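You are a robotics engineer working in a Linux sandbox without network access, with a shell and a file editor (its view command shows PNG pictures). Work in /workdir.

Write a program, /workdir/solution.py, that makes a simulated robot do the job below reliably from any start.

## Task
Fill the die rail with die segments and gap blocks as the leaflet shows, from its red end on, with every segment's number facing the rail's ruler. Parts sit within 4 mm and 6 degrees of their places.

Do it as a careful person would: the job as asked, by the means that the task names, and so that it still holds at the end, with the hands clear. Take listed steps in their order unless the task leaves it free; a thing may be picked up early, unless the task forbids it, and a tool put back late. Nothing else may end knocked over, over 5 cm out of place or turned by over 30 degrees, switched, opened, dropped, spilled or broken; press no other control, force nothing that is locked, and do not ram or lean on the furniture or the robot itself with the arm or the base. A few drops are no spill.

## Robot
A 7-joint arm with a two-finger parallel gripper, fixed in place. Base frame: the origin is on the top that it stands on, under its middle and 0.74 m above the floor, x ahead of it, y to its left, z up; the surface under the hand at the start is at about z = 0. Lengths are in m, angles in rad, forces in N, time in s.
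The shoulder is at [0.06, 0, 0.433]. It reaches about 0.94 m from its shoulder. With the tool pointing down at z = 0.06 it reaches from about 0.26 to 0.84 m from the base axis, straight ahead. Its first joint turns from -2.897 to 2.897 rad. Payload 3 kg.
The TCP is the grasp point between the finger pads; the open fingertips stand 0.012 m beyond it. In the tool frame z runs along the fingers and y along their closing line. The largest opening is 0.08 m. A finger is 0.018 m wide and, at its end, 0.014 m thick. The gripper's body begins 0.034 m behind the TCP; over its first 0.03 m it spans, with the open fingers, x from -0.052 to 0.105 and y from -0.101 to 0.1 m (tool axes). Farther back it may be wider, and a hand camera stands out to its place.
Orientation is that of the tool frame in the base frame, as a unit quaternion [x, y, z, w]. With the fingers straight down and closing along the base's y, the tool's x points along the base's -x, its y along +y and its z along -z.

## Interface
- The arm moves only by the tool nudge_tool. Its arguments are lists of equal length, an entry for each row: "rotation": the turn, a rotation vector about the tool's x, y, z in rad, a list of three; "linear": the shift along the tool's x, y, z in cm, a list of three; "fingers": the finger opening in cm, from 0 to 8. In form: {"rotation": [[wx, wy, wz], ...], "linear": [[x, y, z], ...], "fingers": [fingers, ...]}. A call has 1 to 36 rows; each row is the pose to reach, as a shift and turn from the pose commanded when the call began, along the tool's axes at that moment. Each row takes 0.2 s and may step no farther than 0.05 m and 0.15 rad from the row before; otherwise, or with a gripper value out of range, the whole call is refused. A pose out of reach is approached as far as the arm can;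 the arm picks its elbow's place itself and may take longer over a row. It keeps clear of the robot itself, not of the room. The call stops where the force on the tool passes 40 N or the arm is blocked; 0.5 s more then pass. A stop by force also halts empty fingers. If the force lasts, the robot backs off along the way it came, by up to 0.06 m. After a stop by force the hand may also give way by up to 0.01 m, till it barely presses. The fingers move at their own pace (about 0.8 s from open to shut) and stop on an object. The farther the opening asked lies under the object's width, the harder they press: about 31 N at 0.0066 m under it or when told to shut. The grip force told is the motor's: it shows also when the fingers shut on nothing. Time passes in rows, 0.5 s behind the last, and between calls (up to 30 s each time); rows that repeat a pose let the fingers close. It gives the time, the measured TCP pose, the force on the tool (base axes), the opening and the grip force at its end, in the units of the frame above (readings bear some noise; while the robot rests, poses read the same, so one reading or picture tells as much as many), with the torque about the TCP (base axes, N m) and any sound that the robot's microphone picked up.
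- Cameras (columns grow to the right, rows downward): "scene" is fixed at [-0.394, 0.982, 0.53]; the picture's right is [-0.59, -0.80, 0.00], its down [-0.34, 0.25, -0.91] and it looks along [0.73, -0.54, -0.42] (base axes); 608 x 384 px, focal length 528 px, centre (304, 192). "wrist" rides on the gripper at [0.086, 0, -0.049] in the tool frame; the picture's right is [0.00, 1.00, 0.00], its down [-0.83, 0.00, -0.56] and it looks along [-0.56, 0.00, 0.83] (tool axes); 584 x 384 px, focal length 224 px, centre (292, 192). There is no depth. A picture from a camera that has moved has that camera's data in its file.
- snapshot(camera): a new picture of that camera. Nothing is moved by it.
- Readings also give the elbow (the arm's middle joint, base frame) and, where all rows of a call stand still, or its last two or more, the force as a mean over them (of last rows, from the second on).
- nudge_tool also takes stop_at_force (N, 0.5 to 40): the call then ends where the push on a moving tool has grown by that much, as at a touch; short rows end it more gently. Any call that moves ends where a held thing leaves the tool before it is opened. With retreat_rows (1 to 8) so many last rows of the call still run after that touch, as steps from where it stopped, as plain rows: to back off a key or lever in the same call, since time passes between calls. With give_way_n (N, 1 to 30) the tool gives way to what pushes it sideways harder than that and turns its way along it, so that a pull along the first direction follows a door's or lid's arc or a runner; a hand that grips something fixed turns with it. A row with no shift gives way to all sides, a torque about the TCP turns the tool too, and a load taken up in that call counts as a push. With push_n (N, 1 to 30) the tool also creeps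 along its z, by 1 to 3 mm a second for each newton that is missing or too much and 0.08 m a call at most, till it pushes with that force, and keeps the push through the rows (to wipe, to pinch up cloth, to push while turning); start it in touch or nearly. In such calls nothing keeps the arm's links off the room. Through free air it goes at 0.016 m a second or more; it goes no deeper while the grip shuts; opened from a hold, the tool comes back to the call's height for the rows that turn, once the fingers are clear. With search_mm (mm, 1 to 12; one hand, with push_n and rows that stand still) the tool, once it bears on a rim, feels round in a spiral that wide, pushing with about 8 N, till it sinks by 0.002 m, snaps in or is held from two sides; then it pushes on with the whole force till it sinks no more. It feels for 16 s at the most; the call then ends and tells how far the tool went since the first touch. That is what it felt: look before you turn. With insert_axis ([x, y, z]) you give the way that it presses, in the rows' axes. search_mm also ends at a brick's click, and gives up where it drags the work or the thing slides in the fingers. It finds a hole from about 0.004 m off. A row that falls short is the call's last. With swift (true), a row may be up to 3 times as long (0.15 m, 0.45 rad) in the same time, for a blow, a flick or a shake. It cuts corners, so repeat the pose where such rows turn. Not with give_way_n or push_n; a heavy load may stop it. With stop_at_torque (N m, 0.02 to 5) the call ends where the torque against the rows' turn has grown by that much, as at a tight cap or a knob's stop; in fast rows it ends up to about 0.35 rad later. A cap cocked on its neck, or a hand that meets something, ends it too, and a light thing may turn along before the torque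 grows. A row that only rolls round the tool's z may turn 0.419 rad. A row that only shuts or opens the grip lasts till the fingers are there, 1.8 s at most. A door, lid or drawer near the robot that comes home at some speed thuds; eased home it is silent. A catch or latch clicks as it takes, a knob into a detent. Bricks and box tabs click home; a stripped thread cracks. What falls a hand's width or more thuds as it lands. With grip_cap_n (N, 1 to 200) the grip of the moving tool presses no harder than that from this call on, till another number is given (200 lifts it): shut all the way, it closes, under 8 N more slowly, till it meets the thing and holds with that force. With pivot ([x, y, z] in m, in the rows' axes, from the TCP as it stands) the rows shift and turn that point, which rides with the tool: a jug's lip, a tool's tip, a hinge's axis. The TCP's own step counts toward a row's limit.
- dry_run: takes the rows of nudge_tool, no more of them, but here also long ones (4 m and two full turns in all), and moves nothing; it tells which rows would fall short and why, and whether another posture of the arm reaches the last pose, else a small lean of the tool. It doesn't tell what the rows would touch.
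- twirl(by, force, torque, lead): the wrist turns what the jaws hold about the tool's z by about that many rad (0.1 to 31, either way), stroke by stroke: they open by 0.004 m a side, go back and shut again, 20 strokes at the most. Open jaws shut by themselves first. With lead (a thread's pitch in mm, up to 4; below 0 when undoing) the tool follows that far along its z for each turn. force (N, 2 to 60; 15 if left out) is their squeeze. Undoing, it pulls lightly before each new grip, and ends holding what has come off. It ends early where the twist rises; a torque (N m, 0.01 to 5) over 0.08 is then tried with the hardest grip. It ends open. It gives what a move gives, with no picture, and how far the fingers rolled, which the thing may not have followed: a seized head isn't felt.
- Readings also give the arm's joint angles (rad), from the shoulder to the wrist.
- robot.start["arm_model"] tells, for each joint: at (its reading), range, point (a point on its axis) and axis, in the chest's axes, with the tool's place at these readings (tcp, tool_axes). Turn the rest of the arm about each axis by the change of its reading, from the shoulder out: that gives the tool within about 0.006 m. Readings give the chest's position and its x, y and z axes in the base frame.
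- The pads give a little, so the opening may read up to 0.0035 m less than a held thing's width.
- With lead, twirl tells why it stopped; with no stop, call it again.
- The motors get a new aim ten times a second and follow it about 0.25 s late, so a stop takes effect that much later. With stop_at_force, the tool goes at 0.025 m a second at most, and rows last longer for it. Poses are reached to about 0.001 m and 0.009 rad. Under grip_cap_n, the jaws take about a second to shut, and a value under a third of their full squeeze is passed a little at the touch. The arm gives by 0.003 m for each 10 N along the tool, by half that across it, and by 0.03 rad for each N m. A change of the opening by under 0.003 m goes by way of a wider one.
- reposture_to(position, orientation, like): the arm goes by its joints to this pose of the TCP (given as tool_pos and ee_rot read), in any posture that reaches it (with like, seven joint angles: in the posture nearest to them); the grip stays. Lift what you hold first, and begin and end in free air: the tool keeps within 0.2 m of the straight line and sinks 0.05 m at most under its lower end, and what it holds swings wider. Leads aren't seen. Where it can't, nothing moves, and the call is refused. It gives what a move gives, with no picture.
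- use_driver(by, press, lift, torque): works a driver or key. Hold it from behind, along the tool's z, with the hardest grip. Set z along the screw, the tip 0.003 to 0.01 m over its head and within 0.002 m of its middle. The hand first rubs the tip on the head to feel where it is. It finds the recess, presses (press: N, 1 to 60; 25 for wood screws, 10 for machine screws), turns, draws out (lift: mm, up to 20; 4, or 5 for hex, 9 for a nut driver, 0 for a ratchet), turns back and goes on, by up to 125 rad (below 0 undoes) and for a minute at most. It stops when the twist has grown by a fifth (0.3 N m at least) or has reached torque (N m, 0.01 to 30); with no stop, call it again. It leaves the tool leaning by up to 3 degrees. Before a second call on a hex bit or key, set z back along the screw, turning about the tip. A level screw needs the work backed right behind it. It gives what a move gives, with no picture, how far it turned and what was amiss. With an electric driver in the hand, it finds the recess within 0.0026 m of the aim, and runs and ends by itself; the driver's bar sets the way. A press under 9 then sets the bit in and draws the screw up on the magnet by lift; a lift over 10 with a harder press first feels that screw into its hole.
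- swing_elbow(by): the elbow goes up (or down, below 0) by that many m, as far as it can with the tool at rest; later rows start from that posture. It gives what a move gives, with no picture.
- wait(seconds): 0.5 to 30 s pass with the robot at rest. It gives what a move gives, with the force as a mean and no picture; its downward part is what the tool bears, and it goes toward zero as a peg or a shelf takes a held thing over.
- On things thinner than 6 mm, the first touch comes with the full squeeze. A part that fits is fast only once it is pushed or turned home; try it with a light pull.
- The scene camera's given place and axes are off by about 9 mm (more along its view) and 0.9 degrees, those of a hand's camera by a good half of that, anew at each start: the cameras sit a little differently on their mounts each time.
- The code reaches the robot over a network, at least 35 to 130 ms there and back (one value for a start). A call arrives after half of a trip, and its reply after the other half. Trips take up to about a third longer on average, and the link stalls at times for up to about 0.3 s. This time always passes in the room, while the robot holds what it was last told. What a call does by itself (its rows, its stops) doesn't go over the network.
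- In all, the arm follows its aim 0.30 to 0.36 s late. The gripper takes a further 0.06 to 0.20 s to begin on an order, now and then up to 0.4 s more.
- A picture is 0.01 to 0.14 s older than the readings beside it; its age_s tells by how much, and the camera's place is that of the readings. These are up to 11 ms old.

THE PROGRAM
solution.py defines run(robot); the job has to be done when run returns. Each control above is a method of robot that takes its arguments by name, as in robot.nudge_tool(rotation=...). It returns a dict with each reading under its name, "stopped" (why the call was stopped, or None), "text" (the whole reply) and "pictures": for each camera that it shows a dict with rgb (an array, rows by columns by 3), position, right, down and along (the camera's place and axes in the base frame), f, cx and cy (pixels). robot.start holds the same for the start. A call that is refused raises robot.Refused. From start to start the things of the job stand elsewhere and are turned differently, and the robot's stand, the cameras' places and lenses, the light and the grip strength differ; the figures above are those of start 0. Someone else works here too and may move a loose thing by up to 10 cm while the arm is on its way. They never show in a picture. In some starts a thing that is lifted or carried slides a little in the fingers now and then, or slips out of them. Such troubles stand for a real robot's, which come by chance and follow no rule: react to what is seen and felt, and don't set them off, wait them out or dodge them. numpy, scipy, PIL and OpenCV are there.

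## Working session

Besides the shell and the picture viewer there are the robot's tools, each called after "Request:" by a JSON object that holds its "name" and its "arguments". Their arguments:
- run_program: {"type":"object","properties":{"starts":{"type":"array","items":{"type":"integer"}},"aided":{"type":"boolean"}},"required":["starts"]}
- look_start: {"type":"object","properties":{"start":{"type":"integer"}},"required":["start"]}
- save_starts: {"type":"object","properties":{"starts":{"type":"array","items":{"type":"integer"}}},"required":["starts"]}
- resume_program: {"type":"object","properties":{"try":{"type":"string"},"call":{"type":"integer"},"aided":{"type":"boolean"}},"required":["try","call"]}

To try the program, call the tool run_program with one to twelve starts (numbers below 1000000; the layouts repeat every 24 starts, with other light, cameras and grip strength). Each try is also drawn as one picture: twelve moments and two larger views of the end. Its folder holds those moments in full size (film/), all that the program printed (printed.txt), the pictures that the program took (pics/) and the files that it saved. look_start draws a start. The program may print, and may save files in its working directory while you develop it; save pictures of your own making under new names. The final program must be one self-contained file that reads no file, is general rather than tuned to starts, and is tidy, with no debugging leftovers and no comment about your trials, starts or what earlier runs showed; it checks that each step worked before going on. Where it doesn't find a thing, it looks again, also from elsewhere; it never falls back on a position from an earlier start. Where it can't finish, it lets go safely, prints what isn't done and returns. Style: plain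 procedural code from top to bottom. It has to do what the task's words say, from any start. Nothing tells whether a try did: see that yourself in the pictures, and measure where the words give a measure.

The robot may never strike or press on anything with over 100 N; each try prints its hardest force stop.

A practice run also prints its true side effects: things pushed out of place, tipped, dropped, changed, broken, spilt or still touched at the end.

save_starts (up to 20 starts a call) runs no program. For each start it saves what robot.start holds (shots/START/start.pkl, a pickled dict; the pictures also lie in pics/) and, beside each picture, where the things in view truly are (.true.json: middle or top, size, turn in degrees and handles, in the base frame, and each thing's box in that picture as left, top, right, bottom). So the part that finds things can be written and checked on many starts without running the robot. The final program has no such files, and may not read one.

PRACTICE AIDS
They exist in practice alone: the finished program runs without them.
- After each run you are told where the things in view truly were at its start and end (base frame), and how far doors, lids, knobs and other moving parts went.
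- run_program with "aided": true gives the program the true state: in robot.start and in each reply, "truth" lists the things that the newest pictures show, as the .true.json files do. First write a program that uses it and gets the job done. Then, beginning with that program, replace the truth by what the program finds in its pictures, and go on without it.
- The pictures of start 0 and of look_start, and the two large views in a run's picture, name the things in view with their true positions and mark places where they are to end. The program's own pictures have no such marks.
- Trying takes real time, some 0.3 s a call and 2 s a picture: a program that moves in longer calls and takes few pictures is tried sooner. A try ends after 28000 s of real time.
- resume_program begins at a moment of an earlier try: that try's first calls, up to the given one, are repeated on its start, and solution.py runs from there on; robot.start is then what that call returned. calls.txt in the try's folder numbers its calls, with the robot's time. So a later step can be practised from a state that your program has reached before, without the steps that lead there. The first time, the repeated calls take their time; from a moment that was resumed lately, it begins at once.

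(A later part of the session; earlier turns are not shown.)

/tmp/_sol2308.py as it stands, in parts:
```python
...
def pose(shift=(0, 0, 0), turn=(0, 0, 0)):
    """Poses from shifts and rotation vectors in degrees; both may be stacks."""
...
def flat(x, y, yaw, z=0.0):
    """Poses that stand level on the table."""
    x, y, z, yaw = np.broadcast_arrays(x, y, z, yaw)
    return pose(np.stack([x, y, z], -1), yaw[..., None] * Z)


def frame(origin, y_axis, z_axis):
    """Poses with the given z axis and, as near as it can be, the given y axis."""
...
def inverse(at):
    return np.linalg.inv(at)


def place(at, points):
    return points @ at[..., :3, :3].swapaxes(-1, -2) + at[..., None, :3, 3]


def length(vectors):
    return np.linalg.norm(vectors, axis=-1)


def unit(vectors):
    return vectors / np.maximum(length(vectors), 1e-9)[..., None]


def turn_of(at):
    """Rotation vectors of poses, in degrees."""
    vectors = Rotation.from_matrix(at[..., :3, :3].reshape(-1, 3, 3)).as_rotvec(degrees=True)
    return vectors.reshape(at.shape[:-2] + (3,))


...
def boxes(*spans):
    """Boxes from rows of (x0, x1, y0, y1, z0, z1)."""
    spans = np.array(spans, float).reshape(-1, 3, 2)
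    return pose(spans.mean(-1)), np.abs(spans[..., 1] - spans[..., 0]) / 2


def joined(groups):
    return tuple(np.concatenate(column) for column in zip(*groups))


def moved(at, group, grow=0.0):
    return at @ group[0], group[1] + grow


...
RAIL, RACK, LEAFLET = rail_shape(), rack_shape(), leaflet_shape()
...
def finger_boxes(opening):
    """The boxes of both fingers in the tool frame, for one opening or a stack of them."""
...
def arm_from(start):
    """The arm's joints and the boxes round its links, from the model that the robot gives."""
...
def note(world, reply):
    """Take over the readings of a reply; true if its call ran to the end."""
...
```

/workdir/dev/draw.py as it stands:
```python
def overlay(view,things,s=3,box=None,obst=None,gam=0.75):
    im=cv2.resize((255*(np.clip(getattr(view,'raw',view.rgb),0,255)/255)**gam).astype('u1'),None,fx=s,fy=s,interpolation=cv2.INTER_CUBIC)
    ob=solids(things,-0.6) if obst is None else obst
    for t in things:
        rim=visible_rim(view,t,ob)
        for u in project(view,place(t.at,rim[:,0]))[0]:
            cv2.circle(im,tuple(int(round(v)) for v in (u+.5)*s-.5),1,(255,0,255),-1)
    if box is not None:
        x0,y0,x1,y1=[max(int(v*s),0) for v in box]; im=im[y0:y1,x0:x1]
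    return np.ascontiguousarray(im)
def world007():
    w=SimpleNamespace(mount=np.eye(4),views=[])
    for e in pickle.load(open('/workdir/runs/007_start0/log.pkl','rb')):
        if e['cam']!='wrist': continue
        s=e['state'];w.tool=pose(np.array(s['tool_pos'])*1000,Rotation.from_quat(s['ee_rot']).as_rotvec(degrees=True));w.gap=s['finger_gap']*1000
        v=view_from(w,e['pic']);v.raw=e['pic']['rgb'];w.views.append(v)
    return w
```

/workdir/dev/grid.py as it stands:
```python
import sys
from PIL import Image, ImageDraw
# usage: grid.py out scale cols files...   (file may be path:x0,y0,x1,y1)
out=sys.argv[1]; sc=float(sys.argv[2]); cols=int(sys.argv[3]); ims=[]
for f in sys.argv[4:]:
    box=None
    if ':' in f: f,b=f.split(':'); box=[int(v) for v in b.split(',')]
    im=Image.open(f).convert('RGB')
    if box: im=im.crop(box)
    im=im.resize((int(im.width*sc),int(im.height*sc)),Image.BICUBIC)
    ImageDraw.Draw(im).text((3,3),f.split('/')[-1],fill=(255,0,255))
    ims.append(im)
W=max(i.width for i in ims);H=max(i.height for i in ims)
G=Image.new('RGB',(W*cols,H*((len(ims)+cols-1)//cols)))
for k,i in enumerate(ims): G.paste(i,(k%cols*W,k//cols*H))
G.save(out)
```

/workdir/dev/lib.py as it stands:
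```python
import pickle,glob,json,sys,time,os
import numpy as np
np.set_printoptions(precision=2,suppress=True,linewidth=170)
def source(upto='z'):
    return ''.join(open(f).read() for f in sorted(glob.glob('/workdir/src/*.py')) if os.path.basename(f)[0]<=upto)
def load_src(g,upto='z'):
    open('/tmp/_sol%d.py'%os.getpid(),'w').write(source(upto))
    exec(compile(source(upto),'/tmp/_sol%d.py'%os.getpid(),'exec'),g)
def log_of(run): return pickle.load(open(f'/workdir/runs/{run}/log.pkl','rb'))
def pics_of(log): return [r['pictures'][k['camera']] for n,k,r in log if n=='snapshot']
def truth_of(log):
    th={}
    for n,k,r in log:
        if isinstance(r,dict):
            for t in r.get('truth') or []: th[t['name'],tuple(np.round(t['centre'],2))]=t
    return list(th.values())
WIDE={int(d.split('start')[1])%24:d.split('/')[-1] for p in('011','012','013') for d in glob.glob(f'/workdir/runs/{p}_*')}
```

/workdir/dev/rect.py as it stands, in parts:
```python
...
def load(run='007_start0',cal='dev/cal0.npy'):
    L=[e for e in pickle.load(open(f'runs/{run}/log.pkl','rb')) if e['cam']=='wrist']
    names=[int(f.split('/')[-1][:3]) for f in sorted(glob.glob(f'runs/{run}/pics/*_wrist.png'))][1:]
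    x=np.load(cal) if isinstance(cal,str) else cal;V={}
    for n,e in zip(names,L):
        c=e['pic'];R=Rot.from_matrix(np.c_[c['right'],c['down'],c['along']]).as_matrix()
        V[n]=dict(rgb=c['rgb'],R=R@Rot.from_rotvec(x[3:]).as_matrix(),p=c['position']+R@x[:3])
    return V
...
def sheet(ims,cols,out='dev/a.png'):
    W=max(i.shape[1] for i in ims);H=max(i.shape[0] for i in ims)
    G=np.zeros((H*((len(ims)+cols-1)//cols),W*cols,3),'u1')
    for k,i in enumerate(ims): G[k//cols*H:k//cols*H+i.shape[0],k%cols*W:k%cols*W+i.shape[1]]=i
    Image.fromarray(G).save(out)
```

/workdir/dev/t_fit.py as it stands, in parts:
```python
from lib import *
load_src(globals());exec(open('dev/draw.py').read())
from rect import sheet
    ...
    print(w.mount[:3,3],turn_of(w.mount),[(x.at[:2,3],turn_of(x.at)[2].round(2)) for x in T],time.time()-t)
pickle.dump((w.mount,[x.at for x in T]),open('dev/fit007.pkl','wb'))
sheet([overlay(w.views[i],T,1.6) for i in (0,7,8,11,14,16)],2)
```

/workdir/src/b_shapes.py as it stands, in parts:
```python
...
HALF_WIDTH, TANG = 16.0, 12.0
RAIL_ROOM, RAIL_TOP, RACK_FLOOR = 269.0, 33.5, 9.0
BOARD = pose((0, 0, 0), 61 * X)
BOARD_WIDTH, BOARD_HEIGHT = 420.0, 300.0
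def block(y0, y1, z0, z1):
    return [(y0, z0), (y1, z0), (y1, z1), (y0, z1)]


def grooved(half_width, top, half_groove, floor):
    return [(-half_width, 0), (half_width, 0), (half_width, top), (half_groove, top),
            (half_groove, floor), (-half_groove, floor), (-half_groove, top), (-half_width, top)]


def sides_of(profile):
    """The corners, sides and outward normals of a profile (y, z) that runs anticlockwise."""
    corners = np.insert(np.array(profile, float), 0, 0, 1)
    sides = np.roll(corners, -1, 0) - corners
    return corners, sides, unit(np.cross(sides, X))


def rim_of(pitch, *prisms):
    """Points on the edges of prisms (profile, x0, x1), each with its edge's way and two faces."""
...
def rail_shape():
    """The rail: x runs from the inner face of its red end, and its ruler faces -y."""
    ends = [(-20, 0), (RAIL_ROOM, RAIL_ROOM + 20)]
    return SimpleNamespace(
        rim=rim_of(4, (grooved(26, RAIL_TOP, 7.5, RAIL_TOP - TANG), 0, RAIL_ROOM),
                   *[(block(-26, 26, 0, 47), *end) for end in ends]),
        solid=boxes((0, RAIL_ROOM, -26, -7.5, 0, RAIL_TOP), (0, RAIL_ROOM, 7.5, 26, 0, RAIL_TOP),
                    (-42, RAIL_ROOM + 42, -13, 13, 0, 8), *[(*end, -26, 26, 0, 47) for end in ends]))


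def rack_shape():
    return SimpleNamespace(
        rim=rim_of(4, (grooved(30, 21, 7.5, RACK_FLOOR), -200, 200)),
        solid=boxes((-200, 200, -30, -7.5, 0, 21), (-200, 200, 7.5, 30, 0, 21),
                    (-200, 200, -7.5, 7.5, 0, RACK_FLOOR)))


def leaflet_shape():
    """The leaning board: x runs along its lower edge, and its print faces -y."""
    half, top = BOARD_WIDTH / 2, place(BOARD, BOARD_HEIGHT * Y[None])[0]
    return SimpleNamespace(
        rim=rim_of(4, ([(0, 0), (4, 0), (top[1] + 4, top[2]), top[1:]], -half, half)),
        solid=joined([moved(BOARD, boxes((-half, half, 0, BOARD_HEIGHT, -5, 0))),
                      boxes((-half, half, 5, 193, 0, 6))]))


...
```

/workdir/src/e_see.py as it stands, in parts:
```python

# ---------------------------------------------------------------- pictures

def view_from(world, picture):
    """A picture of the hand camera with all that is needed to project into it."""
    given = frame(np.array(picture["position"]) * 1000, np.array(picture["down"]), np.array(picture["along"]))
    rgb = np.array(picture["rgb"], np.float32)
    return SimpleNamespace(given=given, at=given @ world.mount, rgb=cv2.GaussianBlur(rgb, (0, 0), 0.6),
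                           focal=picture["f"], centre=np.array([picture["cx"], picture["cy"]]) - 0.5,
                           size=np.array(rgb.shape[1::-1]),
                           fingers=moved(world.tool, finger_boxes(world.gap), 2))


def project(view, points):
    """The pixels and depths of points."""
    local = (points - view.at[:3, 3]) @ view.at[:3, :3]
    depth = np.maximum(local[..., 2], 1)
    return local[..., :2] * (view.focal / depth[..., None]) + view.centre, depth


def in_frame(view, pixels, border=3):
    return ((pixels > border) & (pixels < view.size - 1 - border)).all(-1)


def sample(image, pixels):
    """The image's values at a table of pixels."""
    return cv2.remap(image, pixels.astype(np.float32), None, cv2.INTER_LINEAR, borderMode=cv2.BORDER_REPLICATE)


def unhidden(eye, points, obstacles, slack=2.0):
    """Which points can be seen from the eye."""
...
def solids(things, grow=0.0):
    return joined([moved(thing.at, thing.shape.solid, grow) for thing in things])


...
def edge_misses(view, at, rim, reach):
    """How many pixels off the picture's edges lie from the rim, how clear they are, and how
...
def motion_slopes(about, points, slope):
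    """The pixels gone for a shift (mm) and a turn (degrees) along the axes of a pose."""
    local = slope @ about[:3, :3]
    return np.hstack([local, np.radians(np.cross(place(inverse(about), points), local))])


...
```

View /workdir/dev/a.png

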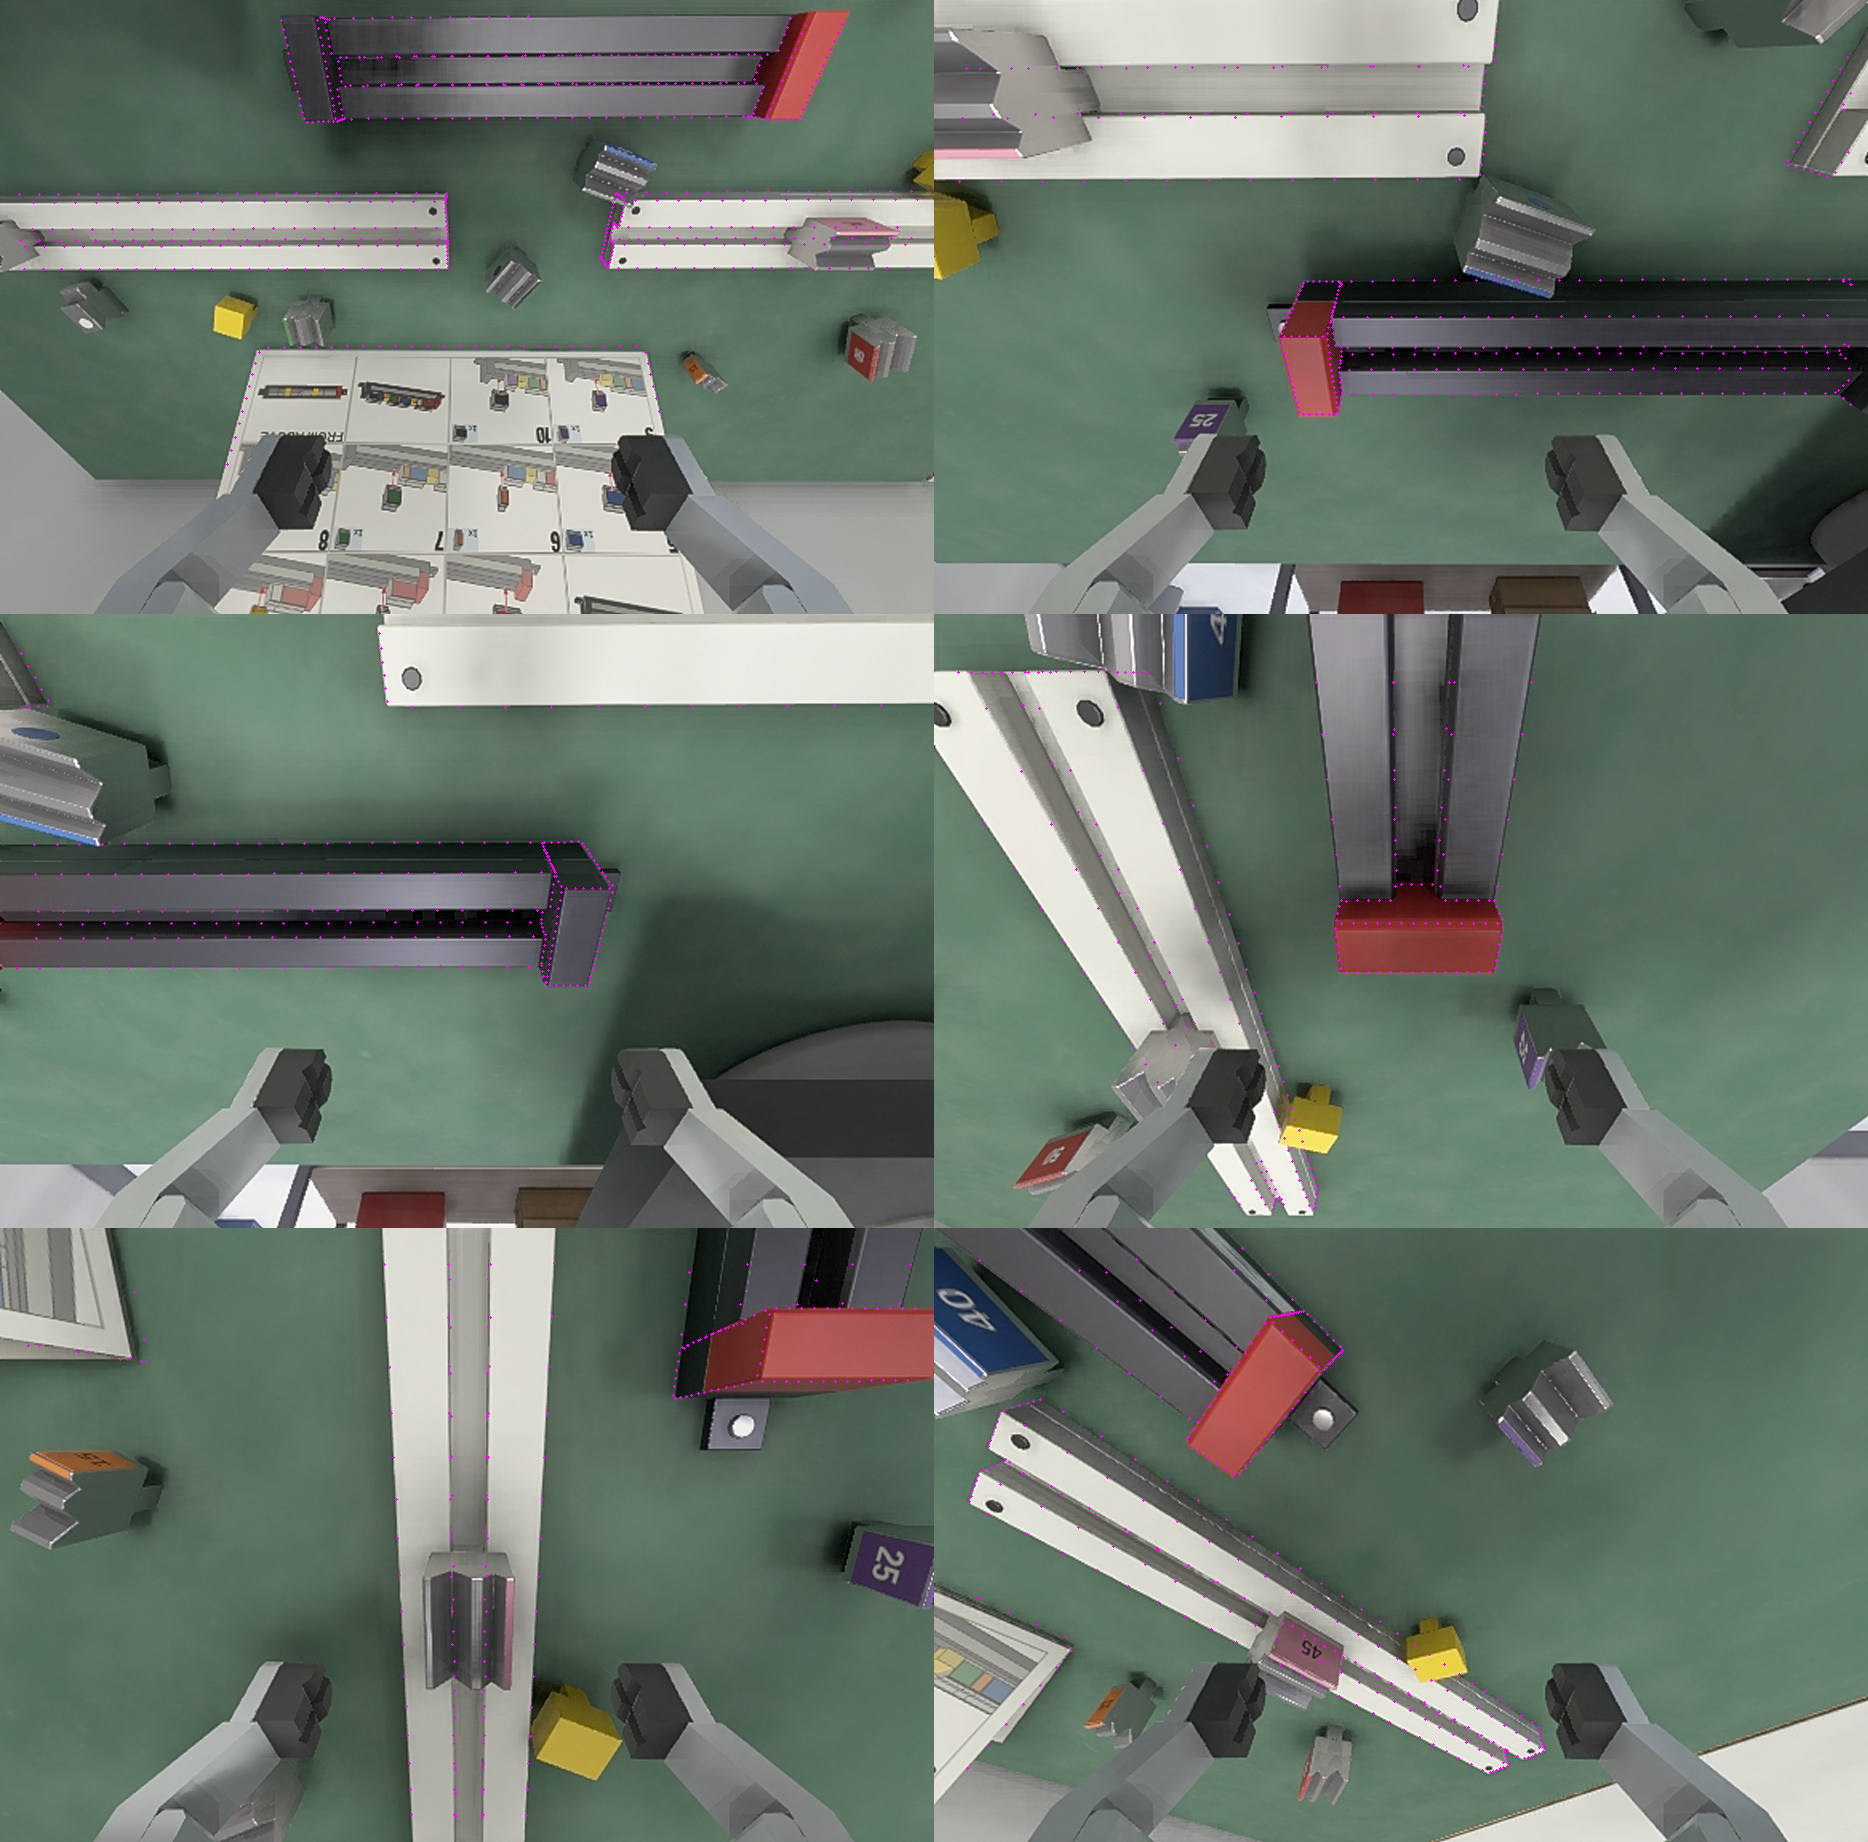

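```bash
cd /workdir; cat > dev/t_dims.py <<'EOF'
from lib import *
load_src(globals());exec(open('dev/draw.py').read())
from rect import sheet
w=world007();w.mount,ats=pickle.load(open('dev/fit007.pkl','rb'))
D=dict(kw=30,kt=21,kg=7.5,kl=200,rw=26,rt=33.5,rg=7.5,room=269,el=20,et=47,ew=26,lean=61,lw=210,lh=300,lz=0.)
names=list(D)
def rimfix(*prisms):
    rows=[]
    for profile,start,end in prisms:
        corners,sides,normals=sides_of(profile)
        for corner,side,normal,before in zip(corners,sides,normals,np.roll(normals,1,0)):
            for x,way,other,count in((start,(end-start)*X,before,40 if end-start>50 else 6),(start,side,-X,6 if length(side)<100 else 30),(end,side,X,6 if length(side)<100 else 30)):
                rows+=[(corner+x*X+way*(k+.5)/count,unit(way),normal,other) for k in range(count)]
    return np.array(rows)
def rims(d):
    d=SimpleNamespace(**d)
    k=rimfix((grooved(d.kw,d.kt,d.kg,9),-d.kl,d.kl))
    r=rimfix((grooved(d.rw,d.rt,d.rg,21),0,d.room),(block(-d.ew,d.ew,0,d.et),-d.el,0),(block(-d.ew,d.ew,0,d.et),d.room,d.room+d.el))
    c,s=np.cos(np.radians(d.lean)),np.sin(np.radians(d.lean))
    l=rimfix(([(0,d.lz),(4*s,d.lz-4*c),(d.lh*c+4*s,d.lz+d.lh*s-4*c),(d.lh*c,d.lz+d.lh*s)],-d.lw,d.lw))
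    return [k,k,r,l]
SH=[RACK,RACK,RAIL,LEAFLET]
for it,reach in enumerate([6,6,4,3,3,2,2,1.5,1.5,1.5,1.5,1.5]):
    R0=rims(D);dR=[]
    for n in names:
        E=dict(D);E[n]+=0.01;dR.append([(a[:,0]-b[:,0])/0.01 for a,b in zip(rims(E),R0)])
    T=[SimpleNamespace(at=a,shape=SimpleNamespace(rim=np.concatenate([r,np.tile(np.arange(len(r))[:,None,None],(1,1,3))],1),solid=s.solid)) for a,r,s in zip(ats,R0,SH)]
    ob=solids(T[:3],-1.2);A=[];b=[];W=[];tag=[]
    for v in w.views:
        v.at=v.given@w.mount
        for i,t in enumerate(T):
            rim=t.shape.rim;pts=place(t.at,rim[:,0]);toward=unit(place(inverse(t.at),v.at[None,:3,3])-rim[:,0])
            sh=((rim[:,2:4]*toward[:,None]).sum(-1).max(1)>.12)&in_frame(v,project(v,pts)[0],10)&unhidden(v.at[:3,3],pts,joined([ob,v.fingers]))
            if not sh.any(): continue
            miss,clear,points,slope=edge_misses(v,t.at,rim[sh],reach)
            rows=np.zeros((sh.sum(),12+6+len(names)))
            rows[:,3*i:3*i+3]=motion_slopes(pose(t.at[:3,3]),points,slope)[:,[0,1,5]]
            rows[:,12:18]=-motion_slopes(v.at,points,slope)
            for j in range(len(names)): rows[:,18+j]=((dR[j][i][sh]@t.at[:3,:3].T)*slope).sum(1)
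            A.append(rows);b.append(miss);W.append(clear/(1+(2.5*miss/reach)**2)*np.where(pts[sh,2]<0.5,0.1,1))
    A=np.vstack(A);b=np.concatenate(b);W=np.concatenate(W)
    N=(A.T*W)@A+0.05*np.eye(A.shape[1]);x=np.linalg.solve(N,(A.T*W)@b)*1.3
    for i in range(4):
        p=pose(ats[i][:3,3]);ats[i]=p@flat(*x[3*i:3*i+3])@inverse(p)@ats[i]
    w.mount=w.mount@pose(x[12:15],x[15:18])
    for j,n in enumerate(names): D[n]+=x[18+j]
print({k:round(float(v),2) for k,v in D.items()});print(w.mount[:3,3],turn_of(w.mount),[(a[:2,3],turn_of(a)[2].round(2)) for a in ats],np.median(abs(b[W>.3])))
print(np.sqrt(np.diag(np.linalg.inv(N)))[12:]*.4)
pickle.dump((w.mount,ats),open('dev/fit007b.pkl','wb'))
EOF
python dev/t_dims.py
```

```text
{'kw': 29.92, 'kt': 20.92, 'kg': 7.77, 'kl': 199.86, 'rw': 25.56, 'rt': 34.91, 'rg': 8.27, 'room': 267.72, 'el': 19.91, 'et': 49.19, 'ew': 25.79, 'lean': 59.93, 'lw': 210.05, 'lh': 300.0, 'lz': 6.64}
[-0.38 -1.71 -1.91] [-0.08 -0.45  0.09] [(array([330.07, 129.37]), np.float64(-90.01)), (array([330.2 , 669.38]), np.float64(-90.0)), (array([215.27, 533.32]), np.float64(-90.05)), (array([467.56, 327.93]), np.float64(-90.39))] 0.28029222041368484
[0.02 0.02 0.02 0.   0.   0.   0.01 0.03 0.01 0.02 0.01 0.03 0.01 0.04 0.04 0.04 0.02 0.06 0.04 1.79 0.06]
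```

```bash
cd /workdir; python - <<'EOF'
s=open('src/b_shapes.py').read()
s=s.replace("RAIL_ROOM, RAIL_TOP, RACK_FLOOR = 269.0, 33.5, 9.0","RAIL_ROOM, RAIL_TOP, RACK_FLOOR = 268.0, 35.0, 9.0").replace("BOARD = pose((0, 0, 0), 61 * X)","BOARD = pose((0, 0, 6), 60 * X)")
s=s.replace("grooved(26, RAIL_TOP, 7.5, RAIL_TOP - TANG)","grooved(25.7, RAIL_TOP, 8.2, RAIL_TOP - TANG)").replace("block(-26, 26, 0, 47)","block(-26, 26, 0, 49.3)").replace("-26, 26, 0, 47) for","-26, 26, 0, 49.5) for")
s=s.replace("grooved(30, 21, 7.5, RACK_FLOOR)","grooved(30, 21, 7.7, RACK_FLOOR)")
s=s.replace("[(0, 0), (4, 0), (top[1] + 4, top[2]), top[1:]]","[(0, 6), (3.5, 4), top[1:] + (3.5, -2), top[1:]]")
open('src/b_shapes.py','w').write(s)
EOF
cat > dev/t_col.py <<'EOF'
from lib import *
import cv2
for L in range(24):
    P=pics_of(log_of(WIDE[L]));out=[]
    for p in P[1:3]:
        im=cv2.GaussianBlur(p['rgb'].astype('f4'),(0,0),.6);raw=p['rgb'].astype('f4')
        m=(im[...,1]>1.25*im[...,0])&(im[...,1]>1.1*im[...,2]);m=cv2.erode(m.astype('u1'),np.ones((7,7)))>0
        lg=np.log(im+4);u=lg[...,1]-lg[...,0];v=lg[...,1]-lg[...,2]
        hp=raw-cv2.GaussianBlur(raw,(0,0),2)
        out.append('%s u %.2f±%.3f v %.2f±%.3f l%s n %.1f'%(np.median(im[m],0).astype(int),np.median(u[m]),u[m].std(),np.median(v[m]),v[m].std(),np.percentile(im[m][:,1],[2,98]).astype(int),hp[m].std()))
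    print(L,*out,sep=' | ')
EOF
python dev/t_col.py
```

```text
0 | [57 74 57] u 0.25±0.021 v 0.26±0.014 l[58 95] n 1.4 | [57 76 58] u 0.26±0.022 v 0.26±0.012 l[51 87] n 0.9
1 | [48 63 48] u 0.25±0.022 v 0.25±0.015 l[53 86] n 1.1 | [63 83 63] u 0.25±0.019 v 0.25±0.012 l[59 90] n 0.9
2 | [57 78 62] u 0.28±0.026 v 0.22±0.014 l[54 85] n 0.8 | [49 66 52] u 0.28±0.027 v 0.22±0.016 l[45 86] n 1.2
3 | [59 77 61] u 0.24±0.016 v 0.22±0.012 l[55 90] n 1.0 | [57 74 59] u 0.25±0.016 v 0.22±0.010 l[63 83] n 0.8
4 | [76 99 80] u 0.25±0.019 v 0.20±0.010 l[ 71 108] n 0.9 | [66 86 70] u 0.25±0.019 v 0.20±0.013 l[ 65 113] n 1.0
5 | [66 92 76] u 0.31±0.024 v 0.18±0.015 l[ 68 105] n 1.0 | [64 88 74] u 0.30±0.023 v 0.18±0.020 l[ 67 112] n 1.5
6 | [63 89 74] u 0.32±0.025 v 0.17±0.013 l[ 53 108] n 1.3 | [66 92 77] u 0.31±0.024 v 0.17±0.014 l[ 46 104] n 0.9
7 | [60 83 67] u 0.29±0.022 v 0.19±0.014 l[ 61 115] n 1.4 | [ 80 110  91] u 0.29±0.024 v 0.19±0.011 l[ 65 119] n 0.9
8 | [68 93 76] u 0.29±0.025 v 0.19±0.011 l[ 70 107] n 1.0 | [68 94 77] u 0.29±0.024 v 0.19±0.011 l[ 69 104] n 0.9
9 | [60 80 66] u 0.27±0.024 v 0.18±0.013 l[62 91] n 1.2 | [58 78 65] u 0.27±0.024 v 0.18±0.014 l[52 97] n 0.9
10 | [ 76 104  86] u 0.29±0.023 v 0.18±0.012 l[ 66 115] n 1.0 | [58 78 65] u 0.28±0.023 v 0.18±0.012 l[ 56 111] n 1.4
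11 | [69 90 71] u 0.25±0.021 v 0.23±0.012 l[ 63 103] n 1.0 | [62 81 64] u 0.25±0.021 v 0.23±0.015 l[ 55 103] n 1.2
12 | [64 84 65] u 0.25±0.021 v 0.24±0.012 l[ 64 122] n 1.0 | [ 90 119  92] u 0.25±0.019 v 0.24±0.010 l[ 80 128] n 1.0
13 | [66 89 71] u 0.28±0.023 v 0.21±0.012 l[ 60 102] n 1.1 | [59 79 64] u 0.28±0.024 v 0.21±0.013 l[59 98] n 1.4
14 | [105 141 114] u 0.27±0.021 v 0.20±0.010 l[108 161] n 1.3 | [ 93 124 101] u 0.27±0.022 v 0.20±0.010 l[ 92 149] n 1.2
15 | [ 77 100  80] u 0.24±0.016 v 0.21±0.009 l[ 71 110] n 0.9 | [ 86 111  90] u 0.25±0.017 v 0.21±0.009 l[ 96 124] n 1.0
16 | [64 83 65] u 0.25±0.015 v 0.24±0.009 l[69 91] n 0.8 | [48 63 49] u 0.25±0.018 v 0.24±0.012 l[49 84] n 0.9
17 | [71 90 66] u 0.23±0.006 v 0.29±0.008 l[89 97] n 0.7 | [68 87 63] u 0.23±0.008 v 0.29±0.009 l[74 89] n 0.7
18 | [71 95 78] u 0.28±0.023 v 0.20±0.012 l[ 72 121] n 1.6 | [73 98 80] u 0.28±0.025 v 0.19±0.014 l[ 53 117] n 1.5
19 | [66 86 67] u 0.25±0.020 v 0.24±0.012 l[ 57 102] n 0.8 | [60 80 62] u 0.25±0.021 v 0.24±0.012 l[62 90] n 0.8
20 | [56 78 64] u 0.30±0.026 v 0.17±0.014 l[49 85] n 0.9 | [45 62 52] u 0.30±0.028 v 0.17±0.016 l[42 90] n 1.3
21 | [60 84 68] u 0.31±0.025 v 0.20±0.018 l[ 63 106] n 1.4 | [65 91 73] u 0.31±0.024 v 0.20±0.017 l[ 63 100] n 1.0
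22 | [ 93 123  97] u 0.25±0.020 v 0.23±0.010 l[ 91 135] n 1.1 | [ 92 120  95] u 0.25±0.018 v 0.22±0.011 l[ 93 145] n 1.4
23 | [50 70 59] u 0.32±0.025 v 0.17±0.016 l[57 95] n 1.1 | [61 86 72] u 0.32±0.024 v 0.17±0.014 l[56 94] n 0.9
```

```bash
cd /workdir; python - <<'EOF'
import sys;sys.path.insert(0,'dev')
from lib import *
from PIL import Image
for f in ['start0/pics/000_wrist.png','shots/0/pics/000_wrist.png','runs/007_start0/pics/003_wrist.png','runs/011_start24/pics/000_wrist.png']+sorted(glob.glob('runs/011_start24/pics/*_wrist.png'))[1:3]:
    im=np.array(Image.open(f).convert('RGB'));print(f,im[40:60,200:220].mean((0,1)),im[100:120,450:470].mean((0,1)))
p=pics_of(log_of(WIDE[0]));print([(q['rgb'][40:60,200:220].mean((0,1)),q['rgb'].dtype) for q in p[:2]])
EOF
python dev/grid.py dev/a.png 1 2 shots/0/pics/000_wrist.png runs/011_start24/pics/000_wrist.png $(ls runs/011_start24/pics/*_wrist.png | sed -n 3,4p)
```

```text
start0/pics/000_wrist.png [46.22 62.32 51.09] [69.05 88.68 59.77]
shots/0/pics/000_wrist.png [47.88 64.56 52.92] [67.16 91.41 73.84]
runs/007_start0/pics/003_wrist.png [21.86 21.13 22.88] [61.74 82.97 67.28]
runs/011_start24/pics/000_wrist.png [53.5  67.02 51.29] [187.01 179.03 159.02]
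runs/011_start24/pics/005_wrist.png [145.38 138.62 128.29] [52.97 69.98 52.79]
runs/011_start24/pics/007_wrist.png [56.4  70.25 53.84] [122.13 129.28 110.25]
[(array([145.38, 138.62, 128.29]), dtype('uint8')), (array([56.4 , 70.25, 53.84]), dtype('uint8'))]
```

View /workdir/dev/a.png

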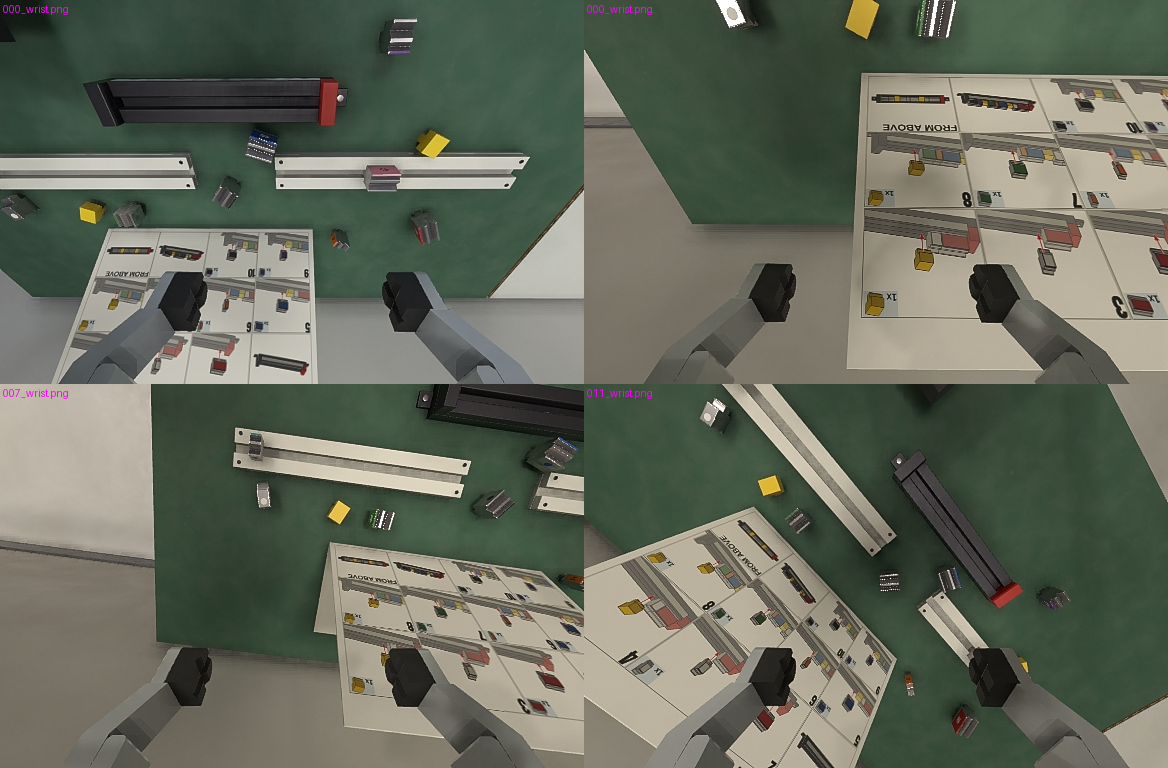

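```bash
cd /workdir; python - <<'EOF'
s=open('src/e_see.py').read()
old=s[s.index('def view_from'):s.index('def project')]
new='''def tones_of(rgb):
    """Colours as brightness, greenness and warmth, all logarithmic."""
    mixing = np.array([[0.3, -0.5, 0.5], [0.5, 1, 0], [0.2, -0.5, -0.5]], np.float32)
    return np.log(np.asarray(rgb, np.float32) + 4) @ mixing


def view_from(world, picture):
    """A picture of the hand camera, with its tones taken against the mat's."""
    given = frame(np.array(picture["position"]) * 1000, np.array(picture["down"]), np.array(picture["along"]))
    rgb = cv2.GaussianBlur(np.array(picture["rgb"], np.float32), (0, 0), 0.6)
    tones = tones_of(rgb)
    mat = (np.abs(tones[..., 1] - MAT[1]) < 0.07) & (np.abs(tones[..., 2]) < 0.17)
    if mat.mean() > 0.04:
        world.mat = np.median(tones[mat], 0)
    return SimpleNamespace(given=given, at=given @ world.mount, rgb=rgb, tones=tones - world.mat,
                           focal=picture["f"], centre=np.array([picture["cx"], picture["cy"]]) - 0.5,
                           size=np.array(rgb.shape[1::-1]),
                           fingers=moved(world.tool, finger_boxes(world.gap), 2))


'''
s=s.replace(old,new).replace('''# ---------------------------------------------------------------- pictures
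''','''# ---------------------------------------------------------------- pictures

MAT = np.array([4.4, 0.245, -0.03], np.float32)

''')
open('src/e_see.py','w').write(s)
EOF
cat > src/f_fixtures.py <<'EOF'


# ---------------------------------------------------------------- rail, racks and leaflet

CELL = 5.0
GREEN, WHITE, DARK, RED = range(4)
RAIL_PATCHES = [(DARK, 10, 280, -15, 15), (RED, -17, -3, -15, 15), (GREEN, -20, 290, -75, -45),
                (GREEN, -20, 290, 45, 75)]
RACK_PATCHES = [(WHITE, -200, -150, -25, 25), (WHITE, -150, 150, -25, 25), (WHITE, 150, 200, -25, 25),
                (GREEN, -200, 200, 40, 60), (GREEN, -200, 200, -60, -40),
                (GREEN, 205, 245, -40, 40), (GREEN, -245, -205, -40, 40)]
LEAFLET_PATCHES = [(WHITE, -205, -150, 0, 30), (WHITE, -150, 150, 0, 25), (WHITE, 150, 205, 0, 30),
                   (WHITE, -170, 170, 30, 110), (GREEN, -200, 200, -35, -10),
                   (GREEN, 220, 260, -15, 20), (GREEN, -260, -220, -15, 20)]


def table_map(views, middle, span):
    """How green, white, dark and red the table looks from above, and where it has been seen."""
    steps = np.arange(-span, span + 1, CELL)
    points = middle * (1, 1, 0) + np.stack(np.meshgrid(steps, steps, [22.0]), -1)[:, :, 0]
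    total, weights = np.zeros(points.shape[:2] + (4,)), np.zeros(points.shape[:2])
    for view in views:
        pixels, depth = project(view, points)
        bright, green, warm = np.moveaxis(sample(view.tones, pixels), -1, 0)
        mat = (np.hypot(green, warm) < 0.1) & (bright < 0.6)
        red = (warm > 0.22) & (green < -0.45)
        looks = np.stack([mat, ~mat & (bright > 0.25), ~mat & ~red & (bright < 0.3), red], -1)
        seen = in_frame(view, pixels)
        seen[seen] = unhidden(view.at[:3, 3], points[seen], view.fingers)
        weight = seen * (300 / length(points - view.at[:3, 3])) ** 4
        total += looks * weight[..., None]
        weights += weight
    return ((total + 0.3e-4) / (weights[..., None] + 1e-4)).astype(np.float32), weights > 0


def find_fixtures(views, middle, span, patches, count=1):
    """The poses at which a pattern of patches lies on the table; fewer than count if it doesn't."""
    looks, _ = table_map(views, middle, span)
    size, found = len(looks), []
    for yaw in range(0, 360, 3):
        turn = cv2.getRotationMatrix2D((size // 2, size // 2), yaw, 1)
        turned = cv2.split(cv2.warpAffine(looks, turn, (size, size)))
        score = np.zeros((size, size), np.float32)
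        for look, x0, x1, y0, y1 in patches:
            mean = cv2.blur(turned[look], (int((x1 - x0) / CELL) | 1, int((y1 - y0) / CELL) | 1))
            shift = np.array([[1, 0, -(x0 + x1) / 2 / CELL], [0, 1, -(y0 + y1) / 2 / CELL]])
            score += np.log(cv2.warpAffine(mean, shift, (size, size)) + 0.03)
        for _ in range(count):
            _, best, _, cell = cv2.minMaxLoc(score)
            cv2.circle(score, cell, int(120 / CELL), -99, -1)
            at = flat(middle[0], middle[1], float(yaw)) @ flat(*(np.array(cell) - size // 2) * CELL, 0.0)
            found.append((np.exp(best / len(patches)), at))
    poses = []
    for score, at in sorted(found, key=lambda entry: -entry[0]):
        if score > 0.62 and all(length(at[:3, 3] - other[:3, 3]) > 300 for other in poses):
            poses.append(at)
            print('found', round(score, 2))  # DEV
    return poses[:count]
EOF
cat >> dev/draw.py <<'EOF'
def world_of(log,upto=None):
    st=log[0][2];w=SimpleNamespace(mount=np.eye(4),views=[],mat=MAT,arm=arm_from(st),held=None,opening=80.)
    for n,k,r in log[:upto]:
        if not isinstance(r,dict): continue
        if 'tool_pos' in r: note(w,r)
        if 'wrist' in (r.get('pictures') or {}):
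            v=view_from(w,r['pictures']['wrist']);v.raw=r['pictures']['wrist']['rgb'];w.views.append(v)
    c=st['pictures']['scene'];w.look=1000*(c['position']+c['along']*(0.1-c['position'][2])/c['along'][2])
    return w
def true_fixtures(log):
    th=truth_of(log);d={t['name'].split()[0]:t for t in th}
    if 'teal' in d: t=d['teal'];c=flat(*np.array(t['centre'][:2])*1000,t['yaw'])@flat(-430,-115,0.)
    elif 'pink' in d: t=d['pink'];c=flat(*np.array(t['centre'][:2])*1000,t['yaw'])@flat(240,-115,0.)
    else: return None
    lf=d.get('leaflet')
    return c@flat(-134,0,0.),c@flat(-270,115,0.),c@flat(270,115,0.),None if lf is None else flat(*np.array(lf['centre'][:2])*1000,lf['yaw'])@flat(0,-96.5,0.)
def err(a,b):
    d=inverse(b)@a;return np.r_[d[:2,3],(turn_of(d)[2]+90)%180-90]
EOF
cat > dev/t_find.py <<'EOF'
from lib import *
load_src(globals());exec(open('dev/draw.py').read())
import io,contextlib
for L in range(24):
    log=log_of(WIDE[L]);w=world_of(log);tr=true_fixtures(log);t=time.time();o=io.StringIO()
    with contextlib.redirect_stdout(o):
        rail=find_fixtures(w.views,w.look,700,RAIL_PATCHES);print('|')
        mid=place(rail[0],np.array([[134,150,0.]]))[0] if rail else w.look
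        racks=find_fixtures(w.views,mid,600,RACK_PATCHES,2);print('|');lf=find_fixtures(w.views,mid,600,LEAFLET_PATCHES)
    print(L,o.getvalue().replace('\n',' ').replace('found ',''),'%.1fs'%(time.time()-t),end=' ')
    if tr is None: print('no truth',[inverse(rail[0])@r[:,3] for r in racks]);continue
    print('rail',[err(r,tr[0]).round(0) for r in rail],'racks',[min((err(r,x).round(0) for x in tr[1:3]),key=length) for r in racks],'leaf',[err(r,tr[3]).round(0) for r in lf if tr[3] is not None], 'true leaf',None if tr[3] is None else err(tr[3],tr[0]).round(0))
EOF
python dev/t_find.py | sed 's/array//g'
```

```text
0 0.98 0.65 | 0.94 0.69 | 0.9 0.78 0.75  5.1s rail [([-7., -9., -0.])] racks [([ 3., -4.,  0.]), ([  6., -16.,   6.])] leaf [([ 6., -1., -0.])] true leaf [206. 253.   0.]
1 0.99 0.62 | 0.89 0.86 | 0.92 0.78 0.67 0.63  5.2s rail [([-15.,  -7.,  -0.])] racks [([-10.,  -2.,   0.]), ([-3.,  3.,  3.])] leaf [([-3.,  5.,  1.])] true leaf [117. 233.  -1.]
2 0.98 0.65 | 0.87 0.85 | 0.93 0.79 0.73 0.67  5.2s rail [([-2., -4., -0.])] racks [([8., 1., 0.]), ([13., -4.,  0.])] leaf [([ 3., -2., -1.])] true leaf [ 95. 254.   1.]
3 0.92 0.63 | 0.96 0.93 | 0.96 0.86 0.75 0.64  4.8s rail [([-9., -9., -0.])] racks [([ 1., -4., -0.]), ([ 1.,  1., -0.])] leaf [([ 0., -2.,  1.])] true leaf [212. 258.  11.]
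4 0.96 0.65 | 0.92 0.91 | 0.92 0.82 0.76 0.74  5.2s rail [([-10.,  -0.,   3.])] racks [([2., 2., 0.]), ([ 7.,  2., -0.])] leaf [([ 2.,  3., -0.])] true leaf [184. 244.  -9.]
5 0.99 0.65 | 0.92 0.91 0.62 | 0.93 0.8 0.78 0.63  5.5s rail [([-4., -7., -0.])] racks [([-4.,  3., -0.]), ([ 1., -7.,  0.])] leaf [([ 0., -7.,  1.])] true leaf [ 38. 260.   2.]
6 0.93 0.67 | 0.95 0.81 | 0.93 0.85 0.78  5.4s rail [([-12.,  -5.,  -0.])] racks [([-7.,  5.,  0.]), ([ 5., 15.,  3.])] leaf [([-0.,  8., -0.])] true leaf [178. 249.  -3.]
7 0.99 0.72 | 0.87 0.69 | 0.93 0.85 0.75 0.74  5.1s rail [([-13.,  -6.,  -0.])] racks [([-3.,  4., -0.]), ([-4.,  2., -3.])] leaf [([-9.,  4., -0.])] true leaf [115. 236.  -3.]
8 1.02 0.65 | 0.93 0.67 | 0.92 0.81 0.71 0.63 0.63  5.7s rail [([ 1., -5., -0.])] racks [([1., 0., 0.]), ([ 6., -5.,  0.])] leaf [([ 0., -3., -0.])] true leaf [224. 258.   6.]
9 0.99 0.65 | 0.96 0.92 | 0.96 0.83 0.79 0.7 0.66  5.5s rail [([-8.,  6., -0.])] racks [([2., 1., 0.]), ([ 2.,  1., -0.])] leaf [([4., 2., 0.])] true leaf [248. 241.   3.]
10 0.93 0.69 | 0.93 0.93 | 0.94 0.79 0.76 0.67  5.9s rail [([-4., -4., -0.])] racks [([  1., -14.,   0.]), ([-9.,  1., -0.])] leaf [([-11.,  -6.,  -0.])] true leaf [151. 277.   0.]
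11 0.96 0.64 | 0.91 0.91 | 0.94 0.8 0.75  5.0s rail [([-1., -2., -0.])] racks [([-1., -2.,  0.]), ([ 4., -2.,  0.])] leaf [([ 6., -3., -2.])] true leaf [174. 264.  11.]
12 0.98 0.67 | 0.94 0.92 | 0.96 0.82 0.67 0.66  5.3s rail [([-10.,  -2.,  -3.])] racks [([-3.,  1.,  0.]), ([-3., -4.,  0.])] leaf [([-0.,  1.,  0.])] true leaf [189. 256.   9.]
13 0.98 | 0.92 0.91 | 0.96 0.78 0.66  6.7s rail [([-11.,  -3.,  -0.])] racks [([-1., -3.,  0.]), ([-6.,  2., -0.])] leaf [([-2.,  1., -1.])] true leaf [ 78. 272.  -5.]
14 0.94 | 0.93 0.9 | 0.96 0.81 0.77 0.69  5.2s rail [([-4., -9., -0.])] racks [([ 1., -4.,  0.]), ([ 6., -9.,  0.])] leaf [([-1., -7., -1.])] true leaf [124. 269.   4.]
15 0.92 | 0.98 0.88 | 0.98 0.71 0.7 0.68  6.6s rail [([-4., -2.,  0.])] racks [([-4., -2.,  0.]), ([-4.,  3.,  0.])] leaf [([-8.,  5., -1.])] true leaf [ 98. 247.   4.]
16 0.99 0.68 | 0.96 0.92 | 0.97 0.85 0.78 0.72  6.0s rail [([-2.,  4., -3.])] racks [([6., 2., 0.]), ([ 6.,  2., -0.])] leaf [([ 5.,  3., -0.])] true leaf [193. 257.  -9.]
17 0.91 | 0.91 0.89 0.62 | 0.96 0.82  5.9s rail [([-0., -9., -0.])] racks [([ 5., -4.,  0.]), ([-0., -4.,  0.])] leaf [([ 5., -5., -0.])] true leaf [ 45. 261.  -3.]
18 1.02 | 0.93 0.92 | 0.97 0.81 0.76  6.2s rail [([-12., -10.,  -0.])] racks [([-2.,  0.,  0.]), ([-2.,  0., -0.])] leaf [([ 2., -2.,  1.])] true leaf [146. 257.   8.]
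19 0.96 | 0.93 0.84 | 0.95 0.83 0.68 0.65  6.2s rail [([-2., -7., -0.])] racks [([ 3., -2., -0.]), ([ 3., -2., -0.])] leaf [([ 5., -1., -1.])] true leaf [ 96. 251.   7.]
20 0.94 0.62 | 0.92 0.92 | 0.96 0.84 0.71 0.65  5.4s rail [([-6., -6., -0.])] racks [([-6., -1.,  0.]), ([4., 4., 0.])] leaf [([-0.,  4.,  1.])] true leaf [221. 256.   5.]
21 0.96 | 0.91 0.83 | 0.95 0.8 0.78 0.66 0.66  5.5s rail [([-1., -7., -0.])] racks [([-1.,  3.,  0.]), ([14., -2.,  0.])] leaf [([8., 5., 1.])] true leaf [ 35. 249.  -4.]
22 0.96 | 0.88 0.78 | 0.94 0.79 0.67 0.64  5.7s rail [([-5., -0., -0.])] racks [([-0.,  5., -0.]), ([17., -8.,  3.])] leaf [([-5., -8., -1.])] true leaf [136. 273.  -5.]
23 0.92 0.65 | 0.92 0.82 | 0.94 0.82 0.67  5.7s rail [([-14.,  11.,  -0.])] racks [([ 1., 11.,  0.]), ([ 6., 11., -0.])] leaf [([-2., 11., -0.])] true leaf [104. 269.  -9.]
```

```bash
cd /workdir; cat > dev/t_plate.py <<'EOF'
from lib import *
load_src(globals());exec(open('dev/draw.py').read())
from rect import sheet
ims=[]
pl=SimpleNamespace(at=np.eye(4),shape=SimpleNamespace(rim=rim_of(8,(block(-215,215,70,100),-200,148)),solid=boxes((0,1,0,1,0,1))))
for L in (1,2,21,5):
    log=log_of(WIDE[L]);p=log[0][2]['pictures']['scene']
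    v=SimpleNamespace(at=frame(p['position']*1000,p['down'],p['along']),rgb=p['rgb'],focal=p['f'],centre=np.array([p['cx'],p['cy']])-.5,size=np.array(p['rgb'].shape[1::-1]),fingers=boxes((0,1,0,1,0,1)))
    ims.append(overlay(v,[pl],1.4,gam=.6))
for L in (2,18):
    w=world_of(log_of(WIDE[L]));ims.append(overlay(w.views[-1],[pl],1.4,gam=.6))
sheet(ims,2)
EOF
python dev/t_plate.py
```

```text
(no output)
```

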